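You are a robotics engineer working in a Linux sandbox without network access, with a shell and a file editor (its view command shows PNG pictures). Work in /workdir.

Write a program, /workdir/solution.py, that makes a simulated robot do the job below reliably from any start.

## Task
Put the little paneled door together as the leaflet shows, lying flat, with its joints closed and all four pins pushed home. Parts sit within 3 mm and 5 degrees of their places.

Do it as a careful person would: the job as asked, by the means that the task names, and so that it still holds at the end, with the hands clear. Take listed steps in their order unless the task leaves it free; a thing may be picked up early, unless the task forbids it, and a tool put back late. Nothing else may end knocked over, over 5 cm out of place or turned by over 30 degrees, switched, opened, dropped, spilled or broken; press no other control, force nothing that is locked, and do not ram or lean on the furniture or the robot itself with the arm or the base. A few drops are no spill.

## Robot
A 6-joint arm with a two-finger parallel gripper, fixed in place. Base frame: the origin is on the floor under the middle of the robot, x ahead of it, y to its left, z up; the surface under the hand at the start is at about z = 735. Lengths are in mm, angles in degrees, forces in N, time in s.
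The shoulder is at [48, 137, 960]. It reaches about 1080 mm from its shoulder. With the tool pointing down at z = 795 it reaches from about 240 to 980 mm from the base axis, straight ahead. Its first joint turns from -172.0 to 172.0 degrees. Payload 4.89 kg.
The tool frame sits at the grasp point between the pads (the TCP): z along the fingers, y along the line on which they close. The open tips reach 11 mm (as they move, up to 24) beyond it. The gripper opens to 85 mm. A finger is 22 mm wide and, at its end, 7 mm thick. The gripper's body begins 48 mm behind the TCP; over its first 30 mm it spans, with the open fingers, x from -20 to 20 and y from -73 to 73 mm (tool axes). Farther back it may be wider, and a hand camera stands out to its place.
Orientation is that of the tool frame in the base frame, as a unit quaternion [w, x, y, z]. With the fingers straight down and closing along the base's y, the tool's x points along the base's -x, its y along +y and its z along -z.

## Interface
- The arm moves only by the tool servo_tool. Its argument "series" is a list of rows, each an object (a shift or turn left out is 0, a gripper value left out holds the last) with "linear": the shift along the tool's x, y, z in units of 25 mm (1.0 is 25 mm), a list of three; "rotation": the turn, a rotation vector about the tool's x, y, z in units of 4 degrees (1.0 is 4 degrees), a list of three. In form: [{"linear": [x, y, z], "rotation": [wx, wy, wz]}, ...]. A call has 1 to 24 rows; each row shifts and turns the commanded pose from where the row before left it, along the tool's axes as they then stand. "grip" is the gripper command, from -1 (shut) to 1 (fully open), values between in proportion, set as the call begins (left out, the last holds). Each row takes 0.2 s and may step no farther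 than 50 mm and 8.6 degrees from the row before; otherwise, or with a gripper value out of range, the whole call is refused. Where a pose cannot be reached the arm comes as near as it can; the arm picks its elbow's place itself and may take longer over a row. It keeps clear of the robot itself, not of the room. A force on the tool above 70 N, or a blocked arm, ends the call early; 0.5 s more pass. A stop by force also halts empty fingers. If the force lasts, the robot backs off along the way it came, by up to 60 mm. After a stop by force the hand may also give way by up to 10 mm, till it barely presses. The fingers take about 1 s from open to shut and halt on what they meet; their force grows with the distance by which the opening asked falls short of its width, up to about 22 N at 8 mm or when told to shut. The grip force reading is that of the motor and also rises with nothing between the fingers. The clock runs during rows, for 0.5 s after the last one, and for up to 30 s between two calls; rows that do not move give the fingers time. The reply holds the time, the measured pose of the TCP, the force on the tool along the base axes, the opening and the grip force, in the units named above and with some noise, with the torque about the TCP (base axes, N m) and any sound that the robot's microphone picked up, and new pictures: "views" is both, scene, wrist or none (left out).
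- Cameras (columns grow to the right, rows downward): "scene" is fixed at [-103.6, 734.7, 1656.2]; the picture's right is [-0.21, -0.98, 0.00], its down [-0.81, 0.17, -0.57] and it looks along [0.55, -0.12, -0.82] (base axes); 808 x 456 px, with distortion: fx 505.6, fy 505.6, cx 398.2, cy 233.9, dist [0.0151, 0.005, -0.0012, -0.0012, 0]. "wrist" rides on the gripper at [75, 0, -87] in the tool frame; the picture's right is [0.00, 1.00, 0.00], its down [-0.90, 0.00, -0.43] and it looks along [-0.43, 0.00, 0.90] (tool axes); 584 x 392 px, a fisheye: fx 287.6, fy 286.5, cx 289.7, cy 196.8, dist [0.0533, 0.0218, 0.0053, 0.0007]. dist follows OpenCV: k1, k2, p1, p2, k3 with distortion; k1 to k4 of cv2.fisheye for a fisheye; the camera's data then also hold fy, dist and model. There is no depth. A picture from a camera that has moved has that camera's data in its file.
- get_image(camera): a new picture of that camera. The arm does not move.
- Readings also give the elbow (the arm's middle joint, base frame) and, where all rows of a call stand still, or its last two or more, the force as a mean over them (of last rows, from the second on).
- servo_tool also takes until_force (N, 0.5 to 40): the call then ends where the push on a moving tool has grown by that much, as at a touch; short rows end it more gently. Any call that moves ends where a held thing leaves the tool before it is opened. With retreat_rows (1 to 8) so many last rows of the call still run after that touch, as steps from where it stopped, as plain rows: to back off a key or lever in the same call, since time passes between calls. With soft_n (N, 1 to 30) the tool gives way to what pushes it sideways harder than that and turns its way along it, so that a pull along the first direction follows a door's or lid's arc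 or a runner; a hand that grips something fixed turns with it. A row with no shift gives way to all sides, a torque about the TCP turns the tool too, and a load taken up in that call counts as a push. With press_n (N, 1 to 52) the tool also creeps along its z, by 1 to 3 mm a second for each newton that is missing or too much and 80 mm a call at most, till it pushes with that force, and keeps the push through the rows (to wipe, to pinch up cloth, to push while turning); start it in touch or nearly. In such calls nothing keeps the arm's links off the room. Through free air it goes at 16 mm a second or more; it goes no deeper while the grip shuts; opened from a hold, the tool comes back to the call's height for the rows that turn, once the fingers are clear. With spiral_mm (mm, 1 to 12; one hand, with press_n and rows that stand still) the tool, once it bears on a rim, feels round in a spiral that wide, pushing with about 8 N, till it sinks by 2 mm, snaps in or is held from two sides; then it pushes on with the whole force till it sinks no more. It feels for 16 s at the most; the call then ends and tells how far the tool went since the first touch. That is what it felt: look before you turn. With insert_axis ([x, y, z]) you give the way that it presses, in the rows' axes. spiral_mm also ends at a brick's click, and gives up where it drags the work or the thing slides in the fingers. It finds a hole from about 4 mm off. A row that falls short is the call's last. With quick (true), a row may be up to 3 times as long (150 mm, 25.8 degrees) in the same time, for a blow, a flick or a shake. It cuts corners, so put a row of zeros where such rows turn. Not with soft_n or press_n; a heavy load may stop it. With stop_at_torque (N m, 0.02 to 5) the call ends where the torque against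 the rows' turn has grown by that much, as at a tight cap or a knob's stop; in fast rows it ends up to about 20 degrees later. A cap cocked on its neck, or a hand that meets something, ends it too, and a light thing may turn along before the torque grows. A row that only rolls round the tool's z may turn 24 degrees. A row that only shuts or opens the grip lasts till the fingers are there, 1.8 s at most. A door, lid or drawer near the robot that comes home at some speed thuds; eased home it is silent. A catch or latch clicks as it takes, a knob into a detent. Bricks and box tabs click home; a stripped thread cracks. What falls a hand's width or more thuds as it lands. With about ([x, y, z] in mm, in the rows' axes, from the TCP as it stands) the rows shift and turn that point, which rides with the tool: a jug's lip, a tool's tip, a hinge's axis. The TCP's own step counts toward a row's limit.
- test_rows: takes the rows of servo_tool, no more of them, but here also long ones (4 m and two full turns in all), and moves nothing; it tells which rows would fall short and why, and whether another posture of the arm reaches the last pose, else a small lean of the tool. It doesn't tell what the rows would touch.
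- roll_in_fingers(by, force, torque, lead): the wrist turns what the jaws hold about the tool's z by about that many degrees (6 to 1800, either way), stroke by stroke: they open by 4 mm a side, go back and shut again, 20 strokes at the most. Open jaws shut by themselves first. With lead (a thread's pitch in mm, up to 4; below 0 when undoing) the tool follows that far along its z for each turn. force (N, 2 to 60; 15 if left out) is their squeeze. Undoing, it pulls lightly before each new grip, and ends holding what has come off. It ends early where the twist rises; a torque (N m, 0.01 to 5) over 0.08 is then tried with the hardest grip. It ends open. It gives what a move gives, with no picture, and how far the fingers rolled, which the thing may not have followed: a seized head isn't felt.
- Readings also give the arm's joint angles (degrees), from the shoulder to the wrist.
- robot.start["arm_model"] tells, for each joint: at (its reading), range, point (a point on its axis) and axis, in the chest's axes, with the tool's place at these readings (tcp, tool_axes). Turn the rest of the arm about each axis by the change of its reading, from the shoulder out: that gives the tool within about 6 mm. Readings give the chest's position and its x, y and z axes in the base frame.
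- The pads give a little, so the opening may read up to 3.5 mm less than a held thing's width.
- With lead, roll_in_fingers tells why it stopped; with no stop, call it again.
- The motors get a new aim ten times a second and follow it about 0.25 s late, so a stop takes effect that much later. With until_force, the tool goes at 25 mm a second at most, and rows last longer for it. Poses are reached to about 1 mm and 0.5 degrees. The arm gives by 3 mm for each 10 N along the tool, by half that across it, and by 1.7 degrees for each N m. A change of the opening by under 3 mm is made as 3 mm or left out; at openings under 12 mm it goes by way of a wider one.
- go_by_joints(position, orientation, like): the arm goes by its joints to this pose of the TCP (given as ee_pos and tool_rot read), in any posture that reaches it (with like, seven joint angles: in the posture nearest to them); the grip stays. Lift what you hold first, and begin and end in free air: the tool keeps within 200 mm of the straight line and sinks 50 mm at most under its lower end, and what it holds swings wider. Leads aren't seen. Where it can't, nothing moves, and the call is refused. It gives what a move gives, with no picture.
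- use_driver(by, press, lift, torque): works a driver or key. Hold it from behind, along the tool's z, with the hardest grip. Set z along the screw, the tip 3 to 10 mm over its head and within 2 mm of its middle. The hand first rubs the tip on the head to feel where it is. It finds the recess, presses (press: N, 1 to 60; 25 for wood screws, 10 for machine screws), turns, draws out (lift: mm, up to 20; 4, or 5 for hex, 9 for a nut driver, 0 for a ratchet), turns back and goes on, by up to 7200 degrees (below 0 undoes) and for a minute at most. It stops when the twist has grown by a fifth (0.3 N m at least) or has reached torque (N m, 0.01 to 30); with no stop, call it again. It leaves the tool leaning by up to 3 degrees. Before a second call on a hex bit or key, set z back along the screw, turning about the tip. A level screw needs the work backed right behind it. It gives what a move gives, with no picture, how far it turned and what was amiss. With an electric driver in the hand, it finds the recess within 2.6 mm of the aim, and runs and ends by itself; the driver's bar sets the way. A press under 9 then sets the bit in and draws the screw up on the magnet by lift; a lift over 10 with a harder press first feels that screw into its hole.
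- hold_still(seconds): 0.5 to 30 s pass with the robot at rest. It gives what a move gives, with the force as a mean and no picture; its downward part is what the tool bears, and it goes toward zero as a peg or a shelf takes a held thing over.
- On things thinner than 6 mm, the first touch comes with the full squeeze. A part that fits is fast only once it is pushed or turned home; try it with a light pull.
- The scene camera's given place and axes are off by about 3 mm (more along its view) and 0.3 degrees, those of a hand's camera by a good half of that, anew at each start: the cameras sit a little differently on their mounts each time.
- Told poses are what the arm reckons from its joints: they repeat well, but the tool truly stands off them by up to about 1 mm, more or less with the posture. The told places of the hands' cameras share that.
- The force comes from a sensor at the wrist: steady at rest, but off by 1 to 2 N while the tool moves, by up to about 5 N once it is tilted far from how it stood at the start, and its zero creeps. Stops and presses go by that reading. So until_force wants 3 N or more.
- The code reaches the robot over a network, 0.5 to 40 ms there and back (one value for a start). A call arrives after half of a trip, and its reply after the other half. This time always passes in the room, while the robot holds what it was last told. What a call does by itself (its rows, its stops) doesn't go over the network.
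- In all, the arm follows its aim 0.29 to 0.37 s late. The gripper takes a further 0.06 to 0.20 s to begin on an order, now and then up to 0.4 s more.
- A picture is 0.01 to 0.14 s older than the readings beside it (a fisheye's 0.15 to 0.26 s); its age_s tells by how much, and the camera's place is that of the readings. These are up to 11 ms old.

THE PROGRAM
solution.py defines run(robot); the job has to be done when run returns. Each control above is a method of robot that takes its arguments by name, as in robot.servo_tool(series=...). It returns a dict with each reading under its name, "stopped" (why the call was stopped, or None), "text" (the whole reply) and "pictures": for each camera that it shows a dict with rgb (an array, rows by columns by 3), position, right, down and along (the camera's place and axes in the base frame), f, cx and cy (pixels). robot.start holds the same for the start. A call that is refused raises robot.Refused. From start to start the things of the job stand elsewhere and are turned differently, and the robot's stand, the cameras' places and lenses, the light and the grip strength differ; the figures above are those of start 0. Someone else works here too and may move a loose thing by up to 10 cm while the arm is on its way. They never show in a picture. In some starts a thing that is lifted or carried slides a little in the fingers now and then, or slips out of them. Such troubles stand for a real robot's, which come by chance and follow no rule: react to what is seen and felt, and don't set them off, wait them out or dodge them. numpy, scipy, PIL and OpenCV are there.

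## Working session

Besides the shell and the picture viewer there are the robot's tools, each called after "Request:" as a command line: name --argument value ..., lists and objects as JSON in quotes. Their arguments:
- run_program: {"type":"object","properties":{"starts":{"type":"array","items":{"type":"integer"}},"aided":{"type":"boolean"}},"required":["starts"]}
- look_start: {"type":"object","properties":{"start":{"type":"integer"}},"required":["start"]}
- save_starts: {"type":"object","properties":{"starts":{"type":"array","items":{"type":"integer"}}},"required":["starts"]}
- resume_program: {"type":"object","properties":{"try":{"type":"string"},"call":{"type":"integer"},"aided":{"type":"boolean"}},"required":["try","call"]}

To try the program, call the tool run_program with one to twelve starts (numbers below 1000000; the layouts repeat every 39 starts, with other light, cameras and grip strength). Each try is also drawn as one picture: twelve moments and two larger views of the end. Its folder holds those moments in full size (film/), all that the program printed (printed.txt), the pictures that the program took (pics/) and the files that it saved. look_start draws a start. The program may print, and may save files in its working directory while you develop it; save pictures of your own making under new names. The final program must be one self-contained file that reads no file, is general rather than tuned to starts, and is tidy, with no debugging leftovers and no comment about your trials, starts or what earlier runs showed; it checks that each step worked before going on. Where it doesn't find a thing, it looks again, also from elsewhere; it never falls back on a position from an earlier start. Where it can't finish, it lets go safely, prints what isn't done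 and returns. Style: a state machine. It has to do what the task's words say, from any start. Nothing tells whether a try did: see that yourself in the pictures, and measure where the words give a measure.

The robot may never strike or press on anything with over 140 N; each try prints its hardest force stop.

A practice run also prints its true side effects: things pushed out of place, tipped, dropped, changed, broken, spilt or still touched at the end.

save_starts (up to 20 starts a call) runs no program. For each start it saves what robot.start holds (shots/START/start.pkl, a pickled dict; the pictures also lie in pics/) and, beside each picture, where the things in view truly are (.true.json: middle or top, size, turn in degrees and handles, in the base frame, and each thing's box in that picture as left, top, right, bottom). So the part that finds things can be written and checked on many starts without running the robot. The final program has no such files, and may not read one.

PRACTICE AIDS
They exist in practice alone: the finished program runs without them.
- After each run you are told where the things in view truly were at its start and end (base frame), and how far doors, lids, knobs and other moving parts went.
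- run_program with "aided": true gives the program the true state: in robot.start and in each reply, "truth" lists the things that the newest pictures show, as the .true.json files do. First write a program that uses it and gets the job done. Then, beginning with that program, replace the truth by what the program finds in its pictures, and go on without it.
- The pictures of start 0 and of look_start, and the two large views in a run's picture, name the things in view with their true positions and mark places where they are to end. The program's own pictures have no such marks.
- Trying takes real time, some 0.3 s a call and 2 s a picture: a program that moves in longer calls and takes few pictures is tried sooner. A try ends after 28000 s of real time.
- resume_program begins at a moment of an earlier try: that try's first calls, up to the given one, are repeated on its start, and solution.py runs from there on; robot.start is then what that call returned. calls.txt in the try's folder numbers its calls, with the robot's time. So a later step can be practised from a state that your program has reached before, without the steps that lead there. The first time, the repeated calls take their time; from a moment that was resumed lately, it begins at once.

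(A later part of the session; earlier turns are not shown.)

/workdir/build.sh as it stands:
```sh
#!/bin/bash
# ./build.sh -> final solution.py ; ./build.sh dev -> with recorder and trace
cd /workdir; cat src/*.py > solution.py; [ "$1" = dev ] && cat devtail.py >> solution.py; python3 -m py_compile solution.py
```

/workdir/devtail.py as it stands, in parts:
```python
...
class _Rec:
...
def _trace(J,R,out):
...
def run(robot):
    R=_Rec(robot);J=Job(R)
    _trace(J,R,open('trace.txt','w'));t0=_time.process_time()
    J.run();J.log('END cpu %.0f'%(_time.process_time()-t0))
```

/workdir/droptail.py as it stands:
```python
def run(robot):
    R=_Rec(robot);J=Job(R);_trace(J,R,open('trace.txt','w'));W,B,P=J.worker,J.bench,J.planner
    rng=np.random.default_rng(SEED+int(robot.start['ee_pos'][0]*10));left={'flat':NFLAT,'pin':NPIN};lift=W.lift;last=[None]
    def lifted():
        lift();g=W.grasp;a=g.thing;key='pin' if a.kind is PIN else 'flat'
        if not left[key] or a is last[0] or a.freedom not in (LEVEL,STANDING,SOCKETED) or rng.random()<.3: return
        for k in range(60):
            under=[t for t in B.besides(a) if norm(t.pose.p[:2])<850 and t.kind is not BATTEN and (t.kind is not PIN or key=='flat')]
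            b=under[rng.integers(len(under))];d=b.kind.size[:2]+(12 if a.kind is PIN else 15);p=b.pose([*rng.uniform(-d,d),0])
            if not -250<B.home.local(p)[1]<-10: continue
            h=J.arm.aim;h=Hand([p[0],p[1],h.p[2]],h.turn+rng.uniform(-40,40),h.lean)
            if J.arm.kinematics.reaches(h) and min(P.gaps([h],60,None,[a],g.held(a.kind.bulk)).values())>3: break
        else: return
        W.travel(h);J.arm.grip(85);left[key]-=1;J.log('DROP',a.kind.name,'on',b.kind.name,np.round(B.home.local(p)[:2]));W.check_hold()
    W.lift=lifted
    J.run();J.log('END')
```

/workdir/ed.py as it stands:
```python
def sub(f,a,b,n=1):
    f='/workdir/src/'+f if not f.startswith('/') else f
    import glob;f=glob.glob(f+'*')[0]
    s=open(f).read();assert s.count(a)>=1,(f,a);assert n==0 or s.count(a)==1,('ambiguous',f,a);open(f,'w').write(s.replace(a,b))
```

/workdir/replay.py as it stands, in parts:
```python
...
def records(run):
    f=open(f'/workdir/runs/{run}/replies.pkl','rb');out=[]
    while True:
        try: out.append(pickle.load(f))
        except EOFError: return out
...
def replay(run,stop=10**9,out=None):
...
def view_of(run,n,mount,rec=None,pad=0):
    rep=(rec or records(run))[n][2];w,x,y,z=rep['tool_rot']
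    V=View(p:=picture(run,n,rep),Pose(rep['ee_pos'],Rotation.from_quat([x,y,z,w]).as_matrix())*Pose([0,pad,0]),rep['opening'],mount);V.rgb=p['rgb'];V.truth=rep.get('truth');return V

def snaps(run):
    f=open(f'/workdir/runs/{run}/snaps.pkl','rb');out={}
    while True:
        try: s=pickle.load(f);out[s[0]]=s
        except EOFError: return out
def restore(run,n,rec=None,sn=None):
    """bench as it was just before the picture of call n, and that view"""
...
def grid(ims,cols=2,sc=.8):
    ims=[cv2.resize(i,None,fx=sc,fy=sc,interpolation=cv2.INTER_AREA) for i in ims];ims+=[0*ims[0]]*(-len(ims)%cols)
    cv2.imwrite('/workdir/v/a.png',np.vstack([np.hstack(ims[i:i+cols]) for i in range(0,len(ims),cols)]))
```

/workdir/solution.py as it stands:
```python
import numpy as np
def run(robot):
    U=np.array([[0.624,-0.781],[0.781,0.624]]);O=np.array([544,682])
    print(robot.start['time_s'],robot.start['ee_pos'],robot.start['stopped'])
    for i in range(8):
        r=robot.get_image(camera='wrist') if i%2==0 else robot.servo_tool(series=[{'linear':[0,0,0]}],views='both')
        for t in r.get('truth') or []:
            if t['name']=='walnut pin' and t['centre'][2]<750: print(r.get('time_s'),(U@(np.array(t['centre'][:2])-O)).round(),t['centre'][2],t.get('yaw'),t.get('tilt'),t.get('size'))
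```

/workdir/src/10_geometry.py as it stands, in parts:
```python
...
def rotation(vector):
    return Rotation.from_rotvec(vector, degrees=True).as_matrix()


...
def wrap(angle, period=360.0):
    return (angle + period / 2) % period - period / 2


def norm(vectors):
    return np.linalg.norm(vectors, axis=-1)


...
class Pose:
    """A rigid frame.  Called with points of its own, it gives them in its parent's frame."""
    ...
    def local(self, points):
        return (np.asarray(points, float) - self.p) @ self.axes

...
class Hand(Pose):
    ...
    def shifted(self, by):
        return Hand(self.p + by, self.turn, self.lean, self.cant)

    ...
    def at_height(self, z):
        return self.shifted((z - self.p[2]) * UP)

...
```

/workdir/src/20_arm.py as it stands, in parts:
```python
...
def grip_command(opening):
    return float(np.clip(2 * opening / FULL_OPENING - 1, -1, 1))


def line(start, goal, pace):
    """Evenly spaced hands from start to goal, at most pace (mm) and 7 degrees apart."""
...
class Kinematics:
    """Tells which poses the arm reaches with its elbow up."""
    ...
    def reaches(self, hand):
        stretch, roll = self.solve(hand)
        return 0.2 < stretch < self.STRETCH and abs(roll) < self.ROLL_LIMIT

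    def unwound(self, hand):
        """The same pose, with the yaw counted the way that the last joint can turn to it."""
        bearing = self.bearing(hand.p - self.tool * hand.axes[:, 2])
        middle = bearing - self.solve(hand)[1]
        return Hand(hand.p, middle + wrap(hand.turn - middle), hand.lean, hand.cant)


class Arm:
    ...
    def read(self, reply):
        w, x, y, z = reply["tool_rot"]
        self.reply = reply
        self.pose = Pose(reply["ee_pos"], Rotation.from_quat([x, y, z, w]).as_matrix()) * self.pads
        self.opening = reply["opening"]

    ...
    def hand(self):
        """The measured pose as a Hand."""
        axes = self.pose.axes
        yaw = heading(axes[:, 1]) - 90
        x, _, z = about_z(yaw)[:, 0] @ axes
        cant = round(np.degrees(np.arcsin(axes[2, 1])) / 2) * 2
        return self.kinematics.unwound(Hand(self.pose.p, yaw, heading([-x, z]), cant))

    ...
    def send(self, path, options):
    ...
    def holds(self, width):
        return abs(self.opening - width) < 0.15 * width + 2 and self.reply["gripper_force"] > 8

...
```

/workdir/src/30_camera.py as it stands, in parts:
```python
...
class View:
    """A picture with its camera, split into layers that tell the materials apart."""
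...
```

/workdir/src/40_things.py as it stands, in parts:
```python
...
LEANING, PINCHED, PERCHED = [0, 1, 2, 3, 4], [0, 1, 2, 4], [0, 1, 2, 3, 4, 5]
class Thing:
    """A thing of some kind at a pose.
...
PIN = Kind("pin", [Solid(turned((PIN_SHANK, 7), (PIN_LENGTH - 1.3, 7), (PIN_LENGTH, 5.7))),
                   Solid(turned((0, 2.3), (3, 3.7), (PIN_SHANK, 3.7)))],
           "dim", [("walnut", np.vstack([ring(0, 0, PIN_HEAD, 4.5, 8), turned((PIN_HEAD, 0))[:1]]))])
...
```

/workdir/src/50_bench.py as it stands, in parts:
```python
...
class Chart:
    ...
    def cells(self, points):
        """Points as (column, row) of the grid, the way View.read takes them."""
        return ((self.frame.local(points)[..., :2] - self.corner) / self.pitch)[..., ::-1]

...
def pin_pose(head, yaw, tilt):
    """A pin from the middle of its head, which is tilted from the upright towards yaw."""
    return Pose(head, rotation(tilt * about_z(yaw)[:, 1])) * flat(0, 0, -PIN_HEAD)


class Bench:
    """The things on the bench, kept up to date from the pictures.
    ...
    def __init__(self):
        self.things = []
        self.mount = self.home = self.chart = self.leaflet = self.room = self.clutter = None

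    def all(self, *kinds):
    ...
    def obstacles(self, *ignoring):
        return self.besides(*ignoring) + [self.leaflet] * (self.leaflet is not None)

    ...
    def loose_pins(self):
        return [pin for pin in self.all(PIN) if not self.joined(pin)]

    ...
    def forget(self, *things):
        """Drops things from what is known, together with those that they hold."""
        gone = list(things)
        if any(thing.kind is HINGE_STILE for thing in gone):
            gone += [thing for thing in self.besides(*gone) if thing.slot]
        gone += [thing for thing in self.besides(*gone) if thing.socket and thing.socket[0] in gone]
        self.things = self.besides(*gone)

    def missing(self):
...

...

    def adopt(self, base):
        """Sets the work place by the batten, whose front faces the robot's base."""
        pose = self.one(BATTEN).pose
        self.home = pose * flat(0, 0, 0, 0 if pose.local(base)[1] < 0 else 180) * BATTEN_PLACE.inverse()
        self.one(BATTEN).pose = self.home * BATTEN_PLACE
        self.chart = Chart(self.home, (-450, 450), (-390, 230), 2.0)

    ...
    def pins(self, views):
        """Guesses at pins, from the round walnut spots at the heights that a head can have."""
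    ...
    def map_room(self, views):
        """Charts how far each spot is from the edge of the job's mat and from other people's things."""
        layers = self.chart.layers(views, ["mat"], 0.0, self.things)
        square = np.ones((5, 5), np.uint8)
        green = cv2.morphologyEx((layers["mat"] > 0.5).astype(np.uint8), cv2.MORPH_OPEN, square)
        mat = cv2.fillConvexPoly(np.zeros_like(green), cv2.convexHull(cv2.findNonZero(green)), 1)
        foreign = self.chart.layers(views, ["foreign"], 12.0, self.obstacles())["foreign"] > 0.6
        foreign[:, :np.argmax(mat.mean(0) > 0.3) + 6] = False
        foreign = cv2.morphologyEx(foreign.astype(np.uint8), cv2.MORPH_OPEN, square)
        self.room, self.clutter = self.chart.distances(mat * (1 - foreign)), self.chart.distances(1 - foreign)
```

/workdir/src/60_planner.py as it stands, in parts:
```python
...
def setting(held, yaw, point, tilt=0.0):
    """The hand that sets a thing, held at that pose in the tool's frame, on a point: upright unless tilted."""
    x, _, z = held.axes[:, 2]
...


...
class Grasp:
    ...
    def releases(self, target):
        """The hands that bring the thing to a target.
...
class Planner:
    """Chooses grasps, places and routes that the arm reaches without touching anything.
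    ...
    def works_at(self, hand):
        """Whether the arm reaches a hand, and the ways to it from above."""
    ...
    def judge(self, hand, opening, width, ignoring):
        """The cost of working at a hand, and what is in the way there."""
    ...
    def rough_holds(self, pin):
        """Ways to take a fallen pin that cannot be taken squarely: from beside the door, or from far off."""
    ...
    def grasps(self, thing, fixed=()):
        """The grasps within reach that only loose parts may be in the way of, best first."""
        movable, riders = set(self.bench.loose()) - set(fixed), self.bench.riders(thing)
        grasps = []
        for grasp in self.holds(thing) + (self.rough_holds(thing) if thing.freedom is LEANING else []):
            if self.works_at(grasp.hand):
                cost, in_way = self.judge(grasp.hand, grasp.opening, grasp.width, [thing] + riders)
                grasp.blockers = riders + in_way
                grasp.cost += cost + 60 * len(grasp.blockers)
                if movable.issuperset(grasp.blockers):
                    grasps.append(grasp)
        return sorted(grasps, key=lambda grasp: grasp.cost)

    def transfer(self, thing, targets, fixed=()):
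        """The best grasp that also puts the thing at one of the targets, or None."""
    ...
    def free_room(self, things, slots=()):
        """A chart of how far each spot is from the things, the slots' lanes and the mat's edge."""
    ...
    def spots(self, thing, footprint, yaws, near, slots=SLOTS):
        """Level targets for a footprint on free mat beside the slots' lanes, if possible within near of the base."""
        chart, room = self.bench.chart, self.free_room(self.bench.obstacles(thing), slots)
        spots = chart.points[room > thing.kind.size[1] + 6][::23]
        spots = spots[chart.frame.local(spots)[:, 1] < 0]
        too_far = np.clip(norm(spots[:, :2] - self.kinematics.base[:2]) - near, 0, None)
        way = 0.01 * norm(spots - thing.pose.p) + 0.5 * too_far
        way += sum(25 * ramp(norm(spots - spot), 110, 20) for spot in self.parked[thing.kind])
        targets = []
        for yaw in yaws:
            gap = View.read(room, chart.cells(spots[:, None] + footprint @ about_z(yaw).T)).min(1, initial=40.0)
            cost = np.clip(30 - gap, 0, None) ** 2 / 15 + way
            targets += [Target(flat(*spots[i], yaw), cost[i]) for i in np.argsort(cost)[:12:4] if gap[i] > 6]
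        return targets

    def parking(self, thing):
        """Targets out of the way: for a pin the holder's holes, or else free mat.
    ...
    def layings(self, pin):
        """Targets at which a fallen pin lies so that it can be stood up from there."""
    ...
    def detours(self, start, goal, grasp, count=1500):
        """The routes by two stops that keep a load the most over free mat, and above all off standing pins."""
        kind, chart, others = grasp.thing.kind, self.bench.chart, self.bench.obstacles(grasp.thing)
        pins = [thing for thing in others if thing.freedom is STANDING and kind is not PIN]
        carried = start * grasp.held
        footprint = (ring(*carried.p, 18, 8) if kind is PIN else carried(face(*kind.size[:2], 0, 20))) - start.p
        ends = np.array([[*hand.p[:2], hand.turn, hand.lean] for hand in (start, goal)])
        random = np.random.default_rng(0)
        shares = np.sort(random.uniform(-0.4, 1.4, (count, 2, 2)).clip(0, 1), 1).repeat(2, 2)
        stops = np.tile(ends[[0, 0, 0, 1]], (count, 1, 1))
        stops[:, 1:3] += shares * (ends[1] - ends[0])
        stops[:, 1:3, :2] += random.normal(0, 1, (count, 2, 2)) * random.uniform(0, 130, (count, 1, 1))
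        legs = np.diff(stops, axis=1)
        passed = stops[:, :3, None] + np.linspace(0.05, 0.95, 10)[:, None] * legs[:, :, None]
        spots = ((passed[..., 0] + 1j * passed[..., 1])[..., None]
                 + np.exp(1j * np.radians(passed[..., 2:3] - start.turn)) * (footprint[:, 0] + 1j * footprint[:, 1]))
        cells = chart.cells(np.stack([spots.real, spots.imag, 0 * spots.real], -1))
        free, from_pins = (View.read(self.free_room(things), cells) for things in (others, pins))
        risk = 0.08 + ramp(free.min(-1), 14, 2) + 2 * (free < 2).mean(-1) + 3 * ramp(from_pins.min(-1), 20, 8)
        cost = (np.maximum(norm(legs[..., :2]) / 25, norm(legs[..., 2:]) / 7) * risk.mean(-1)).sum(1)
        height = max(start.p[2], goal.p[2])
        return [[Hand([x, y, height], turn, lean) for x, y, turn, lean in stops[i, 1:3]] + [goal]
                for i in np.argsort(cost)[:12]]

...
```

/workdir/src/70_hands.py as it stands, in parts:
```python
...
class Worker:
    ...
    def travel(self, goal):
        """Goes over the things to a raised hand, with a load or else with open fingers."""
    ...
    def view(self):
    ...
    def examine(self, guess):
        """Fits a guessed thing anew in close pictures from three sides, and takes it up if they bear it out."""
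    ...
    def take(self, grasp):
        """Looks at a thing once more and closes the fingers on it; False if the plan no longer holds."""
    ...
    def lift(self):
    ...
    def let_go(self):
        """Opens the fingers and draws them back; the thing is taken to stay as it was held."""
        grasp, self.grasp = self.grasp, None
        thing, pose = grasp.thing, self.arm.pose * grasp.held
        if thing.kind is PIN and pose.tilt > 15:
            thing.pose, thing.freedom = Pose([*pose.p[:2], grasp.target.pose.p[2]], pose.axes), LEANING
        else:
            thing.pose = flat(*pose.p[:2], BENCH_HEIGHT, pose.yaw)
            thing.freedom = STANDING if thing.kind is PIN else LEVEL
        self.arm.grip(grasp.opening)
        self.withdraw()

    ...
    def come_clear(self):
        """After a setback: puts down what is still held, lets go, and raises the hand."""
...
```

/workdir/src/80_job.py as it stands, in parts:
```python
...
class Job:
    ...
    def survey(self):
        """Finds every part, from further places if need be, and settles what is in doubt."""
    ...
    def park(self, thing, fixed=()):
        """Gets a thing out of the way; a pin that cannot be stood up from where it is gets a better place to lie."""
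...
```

```bash
cd /workdir && cat > exp_roll.py <<'E'


def run(robot):
    R=_Rec(robot);J=Job(R);_trace(J,R,open('trace.txt','w'));B,W,P,A=J.bench,J.worker,J.planner,J.arm
    J.fit_pins=lambda kind,following:following
    J.run()
    out=open('rolls.txt','w');rng=np.random.default_rng(int(robot.start['ee_pos'][0]*10))
    conds=CONDS;done=0
    for attempt in range(3*NTRIAL):
        if done>=NTRIAL: break
        try:
            if not B.loose_pins() or B.missing() and attempt%6==5: J.survey()
            if not B.loose_pins(): break
            mid=B.home([0,-230,0]);pin=min(B.loose_pins(),key=lambda p:norm(p.pose.p-mid))
            g=P.transfer(pin,P.parking(pin),B.things)
            if g is None or g.rough: J.park(pin);continue
            if not W.take(g): continue
            W.lift();h,pace=conds[done%len(conds)];sg=rng.choice([-1,1])
            a,b=(setting(g.held,g.release.turn,B.home([x*sg,-200,h])) for x in (-70,70))
            W.travel(a.shifted((56-h)*UP));W.go(a)
            path=line(A.aim,A.kinematics.unwound(b),pace)
            A.send(path,{'grip':grip_command(30)}) if DROP_AT_START else None
            W.grasp=None;B.forget(pin);stop=A.pose.p.copy()
            W.go(A.aim.at_height(BENCH_HEIGHT+260),opening=85);R.hold_still(seconds=3)
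            known=[q.pose.p for q in B.all(PIN)];W.view()
            new=[t for t in R.truth if t['name']=='walnut pin' and all(norm(np.array(t['centre'][:2])-k[:2])>22 for k in known)]
            if not new:
                J.survey();new=[{'centre':q.middle,'tilt':q.pose.tilt} for q in B.all(PIN) if all(norm(q.pose.p-k)>8 for k in known)]
            else: W.examine(Thing(PIN,pin_pose(np.array(new[0]['centre'],float),0,90),LEANING))
            done+=1
            d=B.home.local(new[0]['centre'])-[-70*sg,-200,0] if new else None
            print(h,pace,'LOST' if d is None else f'{d[0]*sg:.0f} {d[1]:.0f} {new[0].get("tilt"):.0f}','stop %.0f'%(B.home.local(stop)[0]*sg+70),file=out,flush=True)
            if all(any(norm(q.pose.p-k)<8 for k in known) for q in B.all(PIN)) and new: J.survey()
        except Exception as e:
            print('exc',repr(e)[:80],file=out,flush=True);W.come_clear()
            with contextlib.suppress(Exception): J.survey()
DROP_AT_START=True
CONDS=[(56,25),(10,25),(56,8),(30,25)];NTRIAL=24
E
./build.sh dev; cat exp_roll.py >> solution.py; python3 -m py_compile solution.py
```

```text
(no output)
```

```bash
cd /workdir && cat > /tmp/t.py <<'E'
def run(robot):
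    for key in ('grip','gripper'):
        try:
            r=robot.servo_tool(series=[{'linear':[0,0.2,0]},{'linear':[0,0.2,0],key:-0.5}]+[{'linear':[0,0,0]}]*5);print(key,r['opening'],r['text'][:200])
        except robot.Refused as e: print(key,'refused',e)
E
cp /tmp/t.py solution.py; cat mkdrop.sh | head -40
```

```text
#!/bin/bash
cd /workdir; ./build.sh dev; echo "SEED,NFLAT,NPIN=$1,$2,$3" >> solution.py; cat droptail.py >> solution.py
```

Request:
resume_program --try "045_start95" --call 1

```text
start 95: the program ran to its end; ended at 0 s after 2 calls; force stops 0; side effects: none; picture: runs/051_start95/film.png
truly, at the start (base frame, mm): knob stile middle [444.0, 609.0, 756.0], turned 135.0 degrees; drilled end rail middle [353.0, 779.0, 746.0], turned -59.0 degrees; drilled end rail middle [641.0, 476.0, 746.0], turned 66.0 degrees; double-grooved rail middle [296.0, 593.0, 746.0], turned -21.0 degrees; raised panel middle [330.0, 928.0, 746.0], turned -31.0 degrees; raised panel middle [397.0, 516.0, 746.0], turned 137.0 degrees; walnut pin middle [255.0, 873.0, 751.0], turned 26.0 degrees; walnut pin middle [120.0, 764.0, 751.0], turned 9.0 degrees; walnut pin middle [516.0, 479.0, 751.0], turned -99.0 degrees; walnut pin middle [224.0, 836.0, 751.0], turned 113.0 degrees; pin holder middle [233.0, 710.0, 750.0], turned -51.0 degrees; cherry sample middle [147.0, 962.0, 743.0], turned -54.0 degrees
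truly, at the end (base frame, mm): knob stile middle [444.0, 609.0, 756.0], turned 135.0 degrees; drilled end rail middle [353.0, 779.0, 746.0], turned -59.0 degrees; drilled end rail middle [641.0, 476.0, 746.0], turned 66.0 degrees; double-grooved rail middle [296.0, 593.0, 746.0], turned -21.0 degrees; raised panel middle [330.0, 928.0, 746.0], turned -31.0 degrees; raised panel middle [397.0, 516.0, 746.0], turned 137.0 degrees; walnut pin middle [255.0, 873.0, 751.0], turned 26.0 degrees; walnut pin middle [120.0, 764.0, 751.0], turned 9.0 degrees; walnut pin middle [516.0, 479.0, 751.0], turned -99.0 degrees; walnut pin middle [224.0, 836.0, 751.0], turned 113.0 degrees; pin holder middle [233.0, 710.0, 750.0], turned -51.0 degrees; cherry sample middle [147.0, 962.0, 743.0], turned -54.0 degrees
grip refused a row must be an object with the names that the interface gives
gripper refused a row must be an object with the names that the interface gives
```

```bash
cd /workdir && python3 - <<'E'
s=open('exp_roll.py').read()
s=s.replace("a,b=(setting(g.held,g.release.turn,B.home([x*sg,-200,h])) for x in (-70,70))","tl=rng.uniform(3,15)*(-1 if g.release.lean>0 else 1);a,b=(setting(g.held,g.release.turn,B.home([x*sg,-200,h]),tl) for x in (-70,70))")
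s=s.replace("CONDS=[(56,25),(10,25),(56,8),(30,25)];NTRIAL=24","CONDS=[(56,25),(10,25),(30,25)];NTRIAL=27")
open('exp_roll.py','w').write(s)
E
./build.sh dev; cat exp_roll.py >> solution.py; python3 -m py_compile solution.py
```

```text
(no output)
```

Request:
run_program --starts '[93,80]' --aided true

```text
start 93: the program ran to its end; ended at 4170 s after 1580 calls; force stops 0; side effects: none; picture: runs/052_start93/film.png
truly, at the start (base frame, mm): knob stile middle [359.0, 575.0, 756.0], turned -60.0 degrees; drilled end rail middle [359.0, 822.0, 746.0], turned -45.0 degrees; drilled end rail middle [602.0, 384.0, 746.0], turned 114.0 degrees; double-grooved rail middle [506.0, 586.0, 746.0], turned 26.0 degrees; raised panel middle [229.0, 878.0, 746.0], turned 13.0 degrees; raised panel middle [700.0, 523.0, 746.0], turned -125.0 degrees; walnut pin middle [143.0, 809.0, 751.0], turned -1.0 degrees; walnut pin middle [193.0, 787.0, 751.0], turned 144.0 degrees; walnut pin middle [210.0, 638.0, 751.0], turned -121.0 degrees; walnut pin middle [423.0, 950.0, 751.0], turned 71.0 degrees; turned spacer middle [653.0, 222.0, 755.0], turned -51.0 degrees; hinge stile middle [543.0, 682.0, 746.0], turned -51.0 degrees; large drill bushing middle [737.0, 265.0, 757.0], turned -51.0 degrees; medium drill bushing middle [758.0, 309.0, 757.0], turned -51.0 degrees; turned spacer middle [686.0, 157.0, 755.0], turned -51.0 degrees; small drill bushing middle [785.0, 276.0, 757.0], turned -52.0 degrees
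truly, at the end (base frame, mm): knob stile middle [440.0, 600.0, 756.0], turned 128.0 degrees; drilled end rail middle [435.0, 711.0, 746.0], turned -52.0 degrees; drilled end rail middle [546.0, 570.0, 746.0], turned 128.0 degrees; double-grooved rail middle [491.0, 640.0, 746.0], turned -52.0 degrees; raised panel middle [463.0, 677.0, 746.0], turned -52.0 degrees; raised panel middle [520.0, 605.0, 746.0], turned -52.0 degrees; walnut pin middle [143.0, 809.0, 751.0], turned -1.0 degrees; walnut pin middle [193.0, 787.0, 751.0], turned 144.0 degrees; walnut pin middle [414.0, 571.0, 751.0], turned 83.0 degrees; walnut pin middle [423.0, 950.0, 751.0], turned 71.0 degrees; medium drill bushing middle [758.0, 309.0, 757.0], turned -51.0 degrees; large drill bushing middle [737.0, 265.0, 757.0], turned -51.0 degrees; turned spacer middle [653.0, 222.0, 755.0], turned -51.0 degrees; small drill bushing middle [785.0, 276.0, 757.0], turned -52.0 degrees; bushing holder middle [767.0, 263.0, 748.0], turned -51.0 degrees; small drill bushing middle [763.0, 232.0, 757.0], turned -51.0 degrees
truly, parts that move: brown mailer right inner wall turns from 90 (shut) to 0 (open) degrees: -0 at the start, -0 to -0 on the way, -0 at the end; brown mailer right wall top turns from 90 (shut) to 0 (open) degrees: -0 at the start, -0 to -0 on the way, -0 at the end; brown mailer right outer wall turns from 90 (shut) to 0 (open) degrees: -0 at the start, -0 to -0 on the way, -0 at the end
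The door is put together.

start 80: the program ran to its end; ended at 3158 s after 1310 calls; force stops 0; side effects: none; picture: runs/052_start80/film.png
truly, at the start (base frame, mm): knob stile middle [420.0, 489.0, 756.0], turned -134.0 degrees; drilled end rail middle [426.0, 669.0, 746.0], turned 124.0 degrees; drilled end rail middle [749.0, 278.0, 746.0], turned 124.0 degrees; double-grooved rail middle [666.0, 418.0, 746.0], turned -61.0 degrees; raised panel middle [355.0, 830.0, 746.0], turned 50.0 degrees; raised panel middle [495.0, 324.0, 746.0], turned 44.0 degrees; walnut pin middle [364.0, 525.0, 751.0], turned -73.0 degrees; walnut pin middle [543.0, 470.0, 751.0], turned 33.0 degrees; walnut pin middle [283.0, 485.0, 751.0], turned 132.0 degrees; walnut pin middle [280.0, 786.0, 751.0], turned 65.0 degrees; turned spacer middle [688.0, 116.0, 755.0], turned -51.0 degrees; turned spacer middle [721.0, 51.0, 755.0], turned -51.0 degrees; large drill bushing middle [772.0, 159.0, 757.0], turned -51.0 degrees; small drill bushing middle [799.0, 126.0, 757.0], turned -51.0 degrees; bushing holder middle [803.0, 157.0, 748.0], turned -51.0 degrees; medium drill bushing middle [794.0, 203.0, 757.0], turned -51.0 degrees
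truly, at the end (base frame, mm): knob stile middle [477.0, 494.0, 756.0], turned 129.0 degrees; drilled end rail middle [472.0, 605.0, 746.0], turned -51.0 degrees; drilled end rail middle [584.0, 464.0, 746.0], turned 129.0 degrees; double-grooved rail middle [528.0, 535.0, 746.0], turned -51.0 degrees; raised panel middle [501.0, 570.0, 746.0], turned -51.0 degrees; raised panel middle [557.0, 500.0, 746.0], turned 128.0 degrees; walnut pin middle [237.0, 607.0, 761.0], turned -50.0 degrees; walnut pin middle [271.0, 634.0, 761.0], turned 72.0 degrees; walnut pin middle [463.0, 416.0, 742.0], turned 3.0 degrees; walnut pin middle [280.0, 786.0, 751.0], turned 65.0 degrees; hinge stile middle [579.0, 575.0, 746.0], turned -51.0 degrees; turned spacer middle [688.0, 116.0, 755.0], turned -51.0 degrees; large drill bushing middle [772.0, 159.0, 757.0], turned -51.0 degrees; pin holder middle [268.0, 604.0, 750.0], turned -51.0 degrees; bushing holder middle [803.0, 157.0, 748.0], turned -51.0 degrees; leaflet middle [692.0, 728.0, 868.0], turned -57.0 degrees
truly, parts that move: brown mailer right inner wall turns from 90 (shut) to 0 (open) degrees: -0 at the start, -0 to -0 on the way, -0 at the end; brown mailer right wall top turns from 90 (shut) to 0 (open) degrees: -0 at the start, -0 to -0 on the way, -0 at the end; brown mailer right front ear turns from 90 (shut) to 0 (open) degrees: -0 at the start, -0 to -0 on the way, -0 at the end
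The door is put together.
```

```bash
cd /workdir; for r in 052_start93 052_start80; do sort -n runs/$r/rolls.txt | tr '\n' ';'; echo; done; grep -c SETBACK runs/052_*/trace.txt; grep SETBACK runs/052_*/trace.txt | cut -c1-200 | head
```

```text
exc Setback('there is no way to move the pin');exc Setback('there is no way to move the pin');exc Setback('there is no way to move the pin');exc Setback('there is no way to move the pin');exc Setback('there is no way to move the pin');exc Setback('there is no way to move the pin');exc Setback('there is no way to move the pin');exc Setback('there is no way to move the pin');exc Setback('there is no way to move the pin');exc Setback('there is no way to move the pin');exc Setback('there is no way to move the pin');exc Setback('there is no way to move the pin');exc Setback('there is no way to move the pin');exc Setback('there is no way to move the pin');exc Setback('there is no way to move the pin');exc Setback('there is no way to move the pin');exc Setback('there is no way to move the pin');exc Setback('there is no way to move the pin');exc Setback('there is no way to move the pin');exc Setback('there is no way to move the pin');exc Setback('there is no way to move the pin');exc Setback('there is no way to move the pin');exc Setback('there is no way to move the pin');exc Setback('there is no way to move the pin');exc Setback('there is no way to move the pin');exc Setback('there is no way to move the pin');exc Setback('there is no way to move the pin');exc Setback('there is no way to move the pin');exc Setback('there is no way to move the pin');exc Setback('there is no way to move the pin');exc Setback('there is no way to move the pin');exc Setback('there is no way to move the pin');exc Setback('there is no way to move the pin');exc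 Setback('there is no way to move the pin');exc Setback('there is no way to move the pin');exc Setback('there is no way to move the pin');exc Setback('there is no way to move the pin');exc Setback('there is no way to move the pin');exc Setback('there is no way to move the pin');exc Setback('there is no way to move the pin');exc Setback('there is no way to move the pin');exc Setback('there is no way to move the pin');exc Setback('there is no way to move the pin');exc Setback('there is no way to move the pin');exc Setback('there is no way to move the pin');exc Setback('there is no way to move the pin');exc Setback('there is no way to move the pin');exc Setback('there is no way to move the pin');exc Setback('there is no way to move the pin');exc Setback('there is no way to move the pin');exc Setback('there is no way to move the pin');exc Setback('there is no way to move the pin');exc Setback('there is no way to move the pin');exc Setback('there is no way to move the pin');exc Setback('there is no way to move the pin');exc Setback('there is no way to move the pin');exc Setback('there is no way to move the pin');exc Setback('there is no way to move the pin');exc Setback('there is no way to move the pin');exc Setback('there is no way to move the pin');exc Setback('there is no way to move the pin');exc Setback('there is no way to move the pin');exc Setback('there is no way to move the pin');exc Setback('there is no way to move the pin');exc Setback('there is no way to move the pin');exc Setback('there is no way to move the pin');exc Setback('there is no way to move the pin');exc Setback('there is no way to move the pin');10 25 13 -16 90 stop 136;10 25 19 10 79 stop 132;10 25 66 40 90 stop 146;10 25 8 -69 90 stop 137;30 25 -7 13 90 stop 146;30 25 0 3 80 stop 145;30 25 2 4 80 stop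 148;30 25 65 30 180 stop 134;56 25 0 -5 0 stop 135;56 25 0 2 0 stop 131;56 25 20 10 90 stop 135;56 25 9 15 90 stop 133;
exc Setback('the fingers do not get hold of the pin');exc Setback('the pin is not in the fingers');10 25 -23 -69 90 stop 148;10 25 15 19 90 stop 134;10 25 21 -9 90 stop 133;10 25 21 9 90 stop 147;10 25 28 6 90 stop 147;10 25 5 -70 90 stop 138;10 25 60 38 90 stop 134;10 25 61 39 90 stop 132;10 25 70 -55 90 stop 145;30 25 11 11 90 stop 135;30 25 11 3 0 stop 149;30 25 12 21 90 stop 147;30 25 16 -10 80 stop 135;30 25 17 9 90 stop 131;30 25 24 -7 79 stop 133;30 25 6 -2 0 stop 133;30 25 8 -30 90 stop 147;30 25 9 19 90 stop 148;56 25 100 -15 90 stop 136;56 25 11 -18 90 stop 147;56 25 15 -17 90 stop 132;56 25 16 -8 90 stop 133;56 25 22 2 80 stop 135;56 25 6 -2 0 stop 142;56 25 82 -3 90 stop 130;56 25 9 -3 0 stop 134;56 25 90 4 79 stop 131;
runs/052_start80/trace.txt:2
runs/052_start93/trace.txt:68
runs/052_start80/trace.txt:649 1512s SETBACK the fingers do not get hold of the pin @ ['park', 'bring', 'carry', 'take']
runs/052_start80/trace.txt:1027 2462s SETBACK the pin is not in the fingers @ ['bring', 'carry', 'set_down', 'check_hold']
runs/052_start93/trace.txt:628 1466s SETBACK there is no way to move the pin @ ['run', 'park', 'bring']
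runs/052_start93/trace.txt:642 1507s SETBACK there is no way to move the pin @ ['run', 'park', 'bring']
runs/052_start93/trace.txt:656 1548s SETBACK there is no way to move the pin @ ['run', 'park', 'bring']
runs/052_start93/trace.txt:670 1588s SETBACK there is no way to move the pin @ ['run', 'park', 'bring']
runs/052_start93/trace.txt:684 1628s SETBACK there is no way to move the pin @ ['run', 'park', 'bring']
runs/052_start93/trace.txt:698 1668s SETBACK there is no way to move the pin @ ['run', 'park', 'bring']
runs/052_start93/trace.txt:712 1708s SETBACK there is no way to move the pin @ ['run', 'park', 'bring']
runs/052_start93/trace.txt:726 1749s SETBACK there is no way to move the pin @ ['run', 'park', 'bring']
```

```bash
cd /workdir && export OMP_NUM_THREADS=1 OPENBLAS_NUM_THREADS=1 && sed -n 612,645p runs/052_start93/trace.txt | cut -c1-170; cat dev.py | head -20
```

```text
908 2266s       end rail(89.3,-66.0,89.9d) L0.85 err[0.9,1.6,0.4d] SET g2.6
908 2266s       end rail(-90.7,-65.7,-90.1d) L- err[0.3,0.9,0.4d] SET g4.8
908 2266s       middle rail(-0.7,-65.8,89.9d) L0.92 err[-0.1,1.2,0.4d] SET 
908 2266s       panel(44.3,-65.9,89.9d) L0.96 err[-0.6,0.2,0.4d] SET 
908 2266s       panel(-45.7,-65.7,89.9d) L1.00 err[1.3,0.1,0.4d] SET 
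908 2266s       pin(-300.5,-208.0,z0.0,t0) L1.00 err[0.8,0.6,z0.0] 
908 2266s       pin(-285.0,73.1,z0.0,t0) L1.00 err[0.5,0.2,z0.0] 
908 2266s       pin(-349.4,-233.7,z0.0,t0) L0.97 err[0.2,0.3,z0.0] 
908 2266s       pin(6.2,-169.3,z33.0,t180) L1.00 err[0.8,0.9,z33.0] 
908 2266s SETBACK there is no way to move the pin @ ['run', 'park', 'bring']
922 2305s SURVEY mount [ 1.48  1.81 -1.15 -0.02  0.07 -0.18] pads -0.46
922 2305s       batten(0.0,32.7,0.0d) L1.00 
922 2305s       hinge stile(-0.5,-0.9,-0.0d) L1.00 SET 
922 2305s       knob stile(-0.3,-131.9,179.9d) L1.00 err[0.8,-0.0,0.5d] SET 
922 2305s       pin holder(-215.4,-225.2,0.0d) L1.00 
922 2305s       end rail(89.5,-65.9,90.0d) L0.85 err[1.1,1.6,0.5d] SET g2.6
922 2305s       end rail(-90.5,-65.8,-90.0d) L- err[0.5,0.8,0.5d] SET g4.8
922 2305s       middle rail(-0.5,-65.9,90.0d) L0.92 err[0.1,1.1,0.5d] SET 
922 2305s       panel(44.5,-65.9,90.0d) L0.96 err[-0.3,0.2,0.5d] SET 
922 2305s       panel(-45.5,-65.9,90.0d) L1.00 err[1.5,-0.0,0.5d] SET 
922 2305s       pin(-300.5,-208.0,z0.0,t0) L1.00 err[0.7,0.5,z0.0] 
922 2305s       pin(-284.9,73.2,z0.0,t0) L1.00 err[0.5,0.3,z0.0] 
922 2305s       pin(-349.4,-233.8,z0.0,t0) L0.99 err[0.2,0.2,z0.0] 
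922 2305s       pin(6.2,-169.2,z33.0,t180) L1.00 err[0.8,1.0,z33.0] 
922 2305s SETBACK there is no way to move the pin @ ['run', 'park', 'bring']
936 2344s SURVEY mount [ 1.48  1.81 -1.15 -0.02  0.07 -0.18] pads -0.46
936 2344s       batten(0.0,32.7,0.0d) L1.00 
936 2344s       hinge stile(-0.5,-0.9,-0.0d) L1.00 SET 
936 2344s       knob stile(-0.3,-132.0,179.9d) L1.00 err[0.8,-0.1,0.4d] SET 
936 2344s       pin holder(-215.5,-225.1,0.0d) L1.00 
936 2344s       end rail(89.4,-66.0,90.0d) L0.85 err[1.0,1.6,0.5d] SET g2.6
936 2344s       end rail(-90.6,-65.9,-90.0d) L- err[0.5,0.7,0.5d] SET g4.8
936 2344s       middle rail(-0.6,-65.9,90.0d) L0.92 err[0.1,1.1,0.5d] SET 
936 2344s       panel(44.4,-66.0,90.0d) L0.96 err[-0.4,0.1,0.5d] SET 
import pickle,glob,json,sys,time
for _f in sorted(glob.glob('/workdir/src/*.py')): exec(compile(open(_f).read(),_f,'exec'))
np.set_printoptions(linewidth=200,suppress=True,precision=2)
def survey(s):
    d=pickle.load(open(glob.glob(f'/workdir/runs/*_start{s}/survey.pkl')[0],'rb'))
    d['V']=[]
    for v in d['views']:
        V=View(v['pic'],Pose(v['p'],v['axes']),v['opening']);V.rgb=v['pic']['rgb'];d['V'].append(V)
    return d
STARTS=[0,6,8,9,10,12,17,22,23,32,34,37,43,69]
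NAMES={'hinge stile':(HINGE_STILE,0),'knob stile':(KNOB_STILE,0),'drilled end rail':(END_RAIL,-90),'double-grooved rail':(MIDDLE_RAIL,-90),'raised panel':(PANEL,-90),'walnut pin':(PIN,0),'pin holder':(HOLDER,0)}
def true_things(truth):
    out=[]
    for t in truth:
        if t['name'] in NAMES and 'yaw' in t:
            k,a=NAMES[t['name']]
            th=Thing(k,flat(t['centre'][0],t['centre'][1],t['foot_top_z'][0],t['yaw']+a),[0,1] if k is PIN else LEVEL);th.tilt=t['tilt'];th.true=th.pose
            if not any(o.kind is k and norm(o.pose.p-th.pose.p)<5 for o in out): out.append(th)
    return out
def overlay(V,things,sc=2,span=3,flip=True):
```

```bash
cd /workdir && export OMP_NUM_THREADS=1 OPENBLAS_NUM_THREADS=1 && cat > h7.py <<'E'
exec(open('replay.py').read())
run='052_start93';rec=records(run);sn=snaps(run)
n=max(k for k in sn if k<=922);B,V=restore(run,n,rec,sn)
P=Planner(B,Kinematics(rec[0]))
B.map_room([view_of(run,k,B.mount,rec) for k in sorted(sn) if n-14<k<=n])
pin=min(B.all(PIN),key=lambda p:norm(B.home.local(p.pose.p)[:2]-[6,-169]))
print(pin.pose.tilt,pin.freedom,B.home.local(pin.middle))
gs=P.grasps(pin);print(len(gs))
for g in gs[:60]: print(round(wrap(g.hand.turn-B.home.yaw)),g.hand.lean,g.opening,round(g.cost),[b.kind.name for b in g.blockers],end=' | ')
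print()
L=P.layings(pin);print(len(L),[(B.home.local(t.pose.p).round(),round(wrap(t.pose.yaw-B.home.yaw))) for t in L])
for g in gs:
    for t in L:
        for r in g.releases(t):
            if P.kinematics.reaches(r): print('ok',round(wrap(g.hand.turn-B.home.yaw)),g.hand.lean,round(wrap(r.turn-B.home.yaw)),round(r.lean),P.works_at(r),P.judge(r,g.opening,g.width,[pin]))
E
python3 h7.py 2>&1 | cut -c1-1500 | head -30
```

```text
180.0 [0, 1] [   6.16 -169.28    6.5 ]
15
81 0 34 5 [] | 81 8 34 6 [] | -99 0 34 8 [] | 81 0 24 8 [] | -99 -8 34 9 [] | 81 -16 34 9 [] | 81 8 24 10 [] | -99 0 24 11 [] | 81 -24 34 12 [] | -99 16 34 12 [] | 81 -16 24 13 [] | -99 -8 24 13 [] | 81 -8 24 14 [] | -99 16 24 16 [] | -99 8 24 17 [] | 
5 [(array([ 142., -238.,    7.]), -42), (array([ 142., -238.,    7.]), -22), (array([ 148., -226.,    7.]), -62), (array([ 158., -220.,    7.]), -82), (array([ 156., -226.,    7.]), -42)]
```

```bash
cd /workdir && export OMP_NUM_THREADS=1 OPENBLAS_NUM_THREADS=1 && cat > h8.py <<'E'
exec(open('replay.py').read())
ims=[]
for run in sys.argv[1:]:
    rec=records(run);sn=snaps(run);ks=sorted(sn)
    n=min(k for k in ks if k>=19);B,V=restore(run,n,rec,sn)
    B.map_room([view_of(run,k,B.mount,rec) for k in ks if k<19])
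    im=cv2.applyColorMap(np.clip(B.room*1.2,0,255).astype(np.uint8),cv2.COLORMAP_BONE);im[B.room<=0]=(60,60,160)
    for t in B.things:
        for s in t.kind.solids: cv2.fillConvexPoly(im,cv2.convexHull(np.rint(B.chart.cells(t.pose(s.points))).astype(np.int32)),(60,160,200))
    near=[]
    for i in range(1,len(rec)-1):
        nm,kw,rep=rec[i+1];pr=rec[i][2]
        if 'ee_pos' in pr and nm=='servo_tool' and pr['gripper_force']>8 and pr['opening']>9 and 'grip' not in kw and 'until_force' not in kw:
            w,x,y,z=pr['tool_rot'];p=Pose(pr['ee_pos'],Rotation.from_quat([x,y,z,w]).as_matrix());pts=[p.p]
            for r in kw['series']: p=p*Pose(np.array(r['linear'])*25,rotation(np.array(r.get('rotation',[0,0,0]))*4));pts.append(p.p)
            c=B.chart.cells(np.array(pts));pin=pr['opening']<16
            cv2.polylines(im,[np.rint(c).astype(np.int32)],False,(0,0,255) if pin else (0,200,0),1)
            near+=[(pin,d) for d in View.read(B.room,c)]
    near=np.array(near);edge=B.home.local(B.chart.points[225,np.argmax(B.room[225]>0)])[1]
    print(run,'edge v %.0f'%edge,[(len(q),np.percentile(q,[0,10,30,50]).round()) for q in (near[near[:,0]==k,1] for k in (1,0))])
    ims.append(np.ascontiguousarray(im.transpose(1,0,2)[::-1]))
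grid(ims,3,.95)
E
python3 h8.py 042_start{200,201,202,203,204,205,206,207} 046_start95
```

```text
042_start200 edge v -326 [(202, array([ 23.,  53.,  80., 132.])), (237, array([  0.,  90., 121., 144.]))]
042_start201 edge v -326 [(221, array([  0.,  56.,  82., 154.])), (186, array([ 70.,  86., 120., 137.]))]
042_start202 edge v -326 [(106, array([ 30.,  35., 108., 163.])), (178, array([ 41.,  86., 122., 146.]))]
042_start203 edge v -326 [(118, array([ 16.,  39.,  85., 104.])), (212, array([  0.,  38.,  95., 120.]))]
042_start204 edge v -324 [(159, array([ 19.,  54.,  79., 167.])), (176, array([ 22.,  78., 108., 132.]))]
042_start205 edge v -324 [(198, array([ 41.,  49.,  83., 134.])), (189, array([ 26.,  74., 128., 142.]))]
042_start206 edge v -324 [(179, array([ 19.,  63.,  80., 143.])), (239, array([ 42.,  90., 121., 144.]))]
042_start207 edge v -324 [(144, array([  1.,  28.,  84., 127.])), (168, array([  5.,  71., 116., 148.]))]
046_start95 edge v -324 [(169, array([ 28.,  35.,  63., 101.])), (214, array([ 32.,  65.,  99., 126.]))]
```

View /workdir/v/a.png

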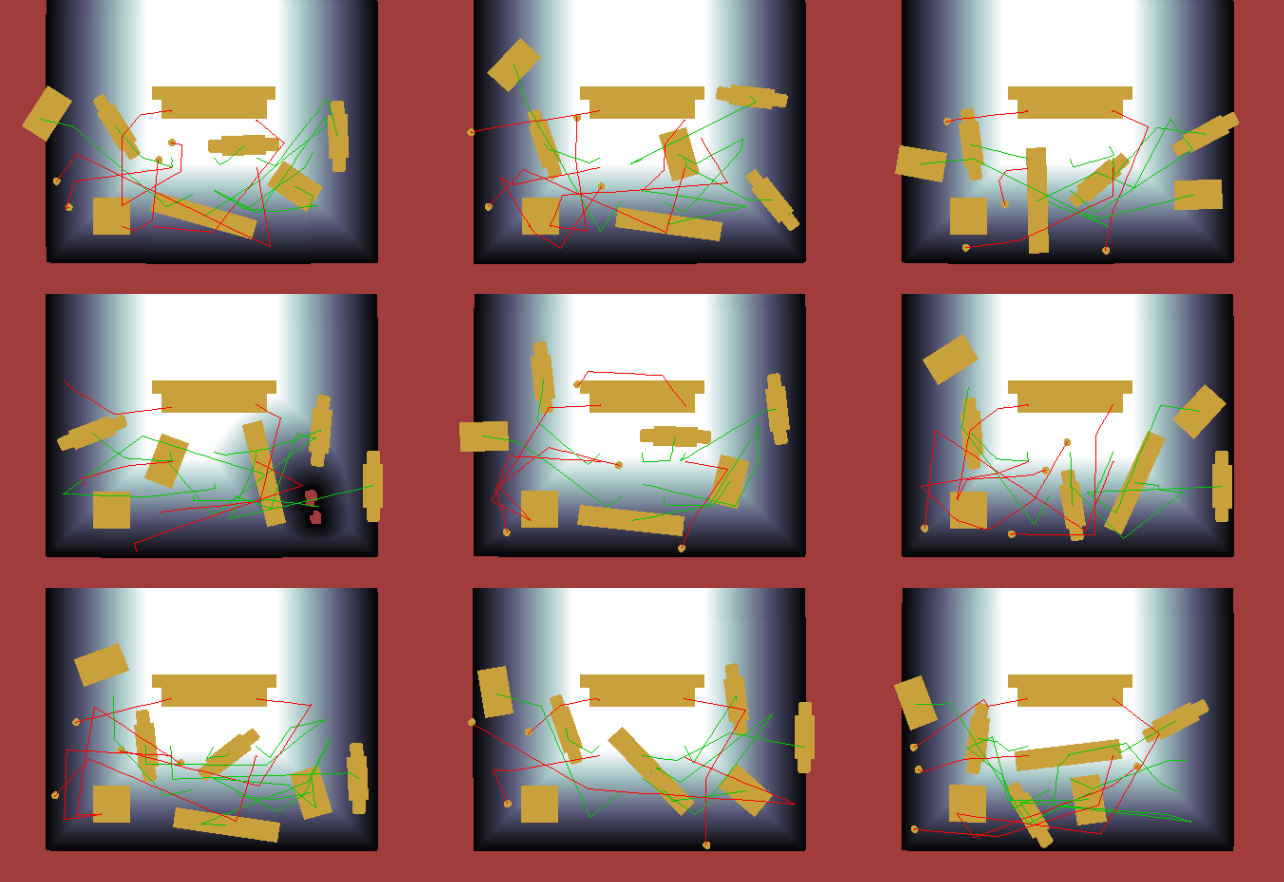

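```bash
cd /workdir && export OMP_NUM_THREADS=1 OPENBLAS_NUM_THREADS=1 && cat ed.py && sed -n 186,204p src/50_bench.py && cat > /tmp/e.py <<'E'
exec(open('ed.py').read())
sub('50','''        self.mount = self.home = self.chart = self.leaflet = self.room = self.clutter = None
''','''        self.mount = self.home = self.chart = self.leaflet = self.room = self.clutter = self.front = None
''')
sub('50','''        foreign[:, :np.argmax(mat.mean(0) > 0.3) + 6] = False
''','''        self.front = np.argmax(mat.mean(0) > 0.3)
        foreign[:, :self.front + 6] = False
''')
sub('50','''    def adopt(self, base):
''','''    def brink(self, points, kind):
        """The chance, up to 1 at the bench's front edge, that a thing falls off if it is dropped at the points."""
        inside = (self.chart.cells(points)[..., 0] - self.front) * self.chart.pitch
        return np.exp(-np.clip(inside, 0, None) / (50 if kind is PIN else 35))

    def adopt(self, base):
''')
sub('60','''        way = 0.01 * norm(spots - thing.pose.p) + 0.5 * too_far
''','''        way = 0.01 * norm(spots - thing.pose.p) + 0.5 * too_far + 60 * self.bench.brink(spots, thing.kind)
''')
sub('60','''        """The routes by two stops that keep a load the most over free mat, and above all off standing pins."""
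''','''        """The routes by two stops that keep a load the most over free mat, off standing pins and off the edge."""
''')
sub('60','''        cells = chart.cells(np.stack([spots.real, spots.imag, 0 * spots.real], -1))
        free, from_pins = (View.read(self.free_room(things), cells) for things in (others, pins))
''','''        points = np.stack([spots.real, spots.imag, 0 * spots.real], -1)
        free, from_pins = (View.read(self.free_room(things), chart.cells(points)) for things in (others, pins))
''')
sub('60','''        cost = (np.maximum(norm(legs''','''        risk += 9 * self.bench.brink(points.mean(-2), kind)
        cost = (np.maximum(norm(legs''')
sub('60','''        for grasp in self.holds(thing) + (self.rough_holds(thing) if thing.freedom is LEANING else []):
''','''        fallen_pin = thing.kind is PIN and thing.pose.tilt > 15
        for grasp in self.holds(thing) + (self.rough_holds(thing) if fallen_pin else []):
''')
sub('70','''            thing.pose, thing.freedom = Pose([*pose.p[:2], grasp.target.pose.p[2]], pose.axes), LEANING
''','''            thing.pose, thing.freedom = pose, LEANING
''')
E
python3 /tmp/e.py; grep -n "def stance" -A12 src/40_things.py; cat >> h7.py <<'E'
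g=P.transfer(pin,P.parking(pin));print('parking',g and g.cost)
g=P.transfer(pin,L);print('layings',g and (g.cost,g.rough,g.hand.lean,g.width,B.home.local(g.release.p),B.home.local(g.hand.p)))
E
python3 h7.py 2>&1 | cut -c1-300 | tail -3
```

```text
def sub(f,a,b,n=1):
    f='/workdir/src/'+f if not f.startswith('/') else f
    import glob;f=glob.glob(f+'*')[0]
    s=open(f).read();assert s.count(a)>=1,(f,a);assert n==0 or s.count(a)==1,('ambiguous',f,a);open(f,'w').write(s.replace(a,b))
        return 3.5 + np.clip(-self.home.local(self.one(HINGE_STILE).pose.p)[1], 0.0, 30.0)

    def floor(self, point):
        """The height of the flat thing under a point, or of the bench; a narrow gap does not count."""
        eye, feet = np.array([*point[:2], BENCH_HEIGHT + 500]), ring(*point[:2], BENCH_HEIGHT, 3, 6)
        hits = [thing.entry(eye, feet, thing.kind.solids).min() for thing in self.besides(*self.all(PIN))]
        return BENCH_HEIGHT + 500 * (1 - min([1.0] + hits))

    def clutter_gap(self, points, radii):
        """The least gap of the spheres to other people's things."""
        if self.clutter is None:
            return np.inf
        cells = np.clip(self.chart.cells(points), 0, np.subtract(self.clutter.shape[::-1], 1))
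        beside, above = View.read(self.clutter, cells) - 1, points[:, 2] - BENCH_HEIGHT - CLUTTER_HEIGHT
        return (np.maximum(beside, above) - radii).min()

    def adopt(self, base):
        """Sets the work place by the batten, whose front faces the robot's base."""
        pose = self.one(BATTEN).pose
41:    def stance(self):
42-        """A level frame at its middle that turns with it."""
43-        if self.kind is not PIN:
44-            return flat(*self.middle, self.pose.yaw)
45-        return flat(*self.middle, heading(self.pose.axes[:, 2]) if self.freedom is LEANING else 0.0)
46-
47-    @property
48-    def upended(self):
49-        return self.kind is not self.kind.part
50-
51-    @property
52-    def bulk(self):
53-        return self.pose(self.kind.bulk)
ok -60 0 -153 0 True (np.float64(2.48365100373637), [])
parking None
layings (np.float64(136.61607810488098), True, 0, np.float64(13.986375539488021), array([194.48, -79.38,  26.6 ]), array([   6.16, -169.28,   26.1 ]))
```

```bash
cd /workdir && export OMP_NUM_THREADS=1 OPENBLAS_NUM_THREADS=1 && cat > h9.py <<'E'
exec(open('replay.py').read())
real=Bench.brink;zero=lambda s,p,k:0*p[...,0];Bench.brink=zero
route=Planner.route;ims=[];tot=np.zeros((2,2,3))
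def spy(P,start,goal,grasp=None):
    old=route(P,start,goal,grasp)
    if grasp:
        B=P.bench;Bench.brink=real;new=route(P,start,goal,grasp)
        im=np.full((*B.room.shape,3),230,np.uint8);im[B.room<=0]=(160,160,200)
        for t in B.obstacles(grasp.thing):
            for s in t.kind.solids: cv2.fillConvexPoly(im,cv2.convexHull(np.rint(B.chart.cells(t.pose(s.points))).astype(np.int32)),(60,160,200))
        free=P.free_room(B.obstacles(grasp.thing));pin=grasp.thing.kind is PIN
        for i,(r,c) in enumerate(((old,(0,0,255)),(new,(255,0,0)))):
            st=[start]+[P.kinematics.unwound(h) for h in r];hs=[h for a,b in zip(st,st[1:]) for h in line(a,b,25)]
            pts=np.array([(h*grasp.held).p for h in [start]+hs]);cv2.polylines(im,[np.rint(B.chart.cells(pts)).astype(np.int32)],False,c,3-i)
            over=sum(View.read(free,B.chart.cells((h*grasp.held)(grasp.thing.kind.bulk))).min()<2 for h in hs)
            tot[int(pin),i]+=len(hs),B.brink(pts,grasp.thing.kind).sum(),over
        if norm(start.p-goal.p)>100 and pin: ims.append(np.ascontiguousarray(im.transpose(1,0,2)[::-1][60:]))
        Bench.brink=zero
    return old
Planner.route=spy
for run in sys.argv[1:]: replay(run,stop=9999)
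print(tot.round(1));grid(ims[:20],4,.7)
E
time python3 h9.py 042_start{200,205} 046_start95 2>&1 | tail
```

```text
While fitting the knob stile: a move ended early (stopped in row 13: the held thing left the tool; the commanded pose is now the measured one).
The door is put together.
The door is put together.
While fitting the three rails: the knob stile is not where it was.
The door is put together.
[[[405.    9.   55. ]
  [389.    4.9  69. ]]

 [[310.   38.5  44. ]
  [290.   14.4  56. ]]]
real	4m2.699s
user	3m58.995s
sys	0m2.957s
```

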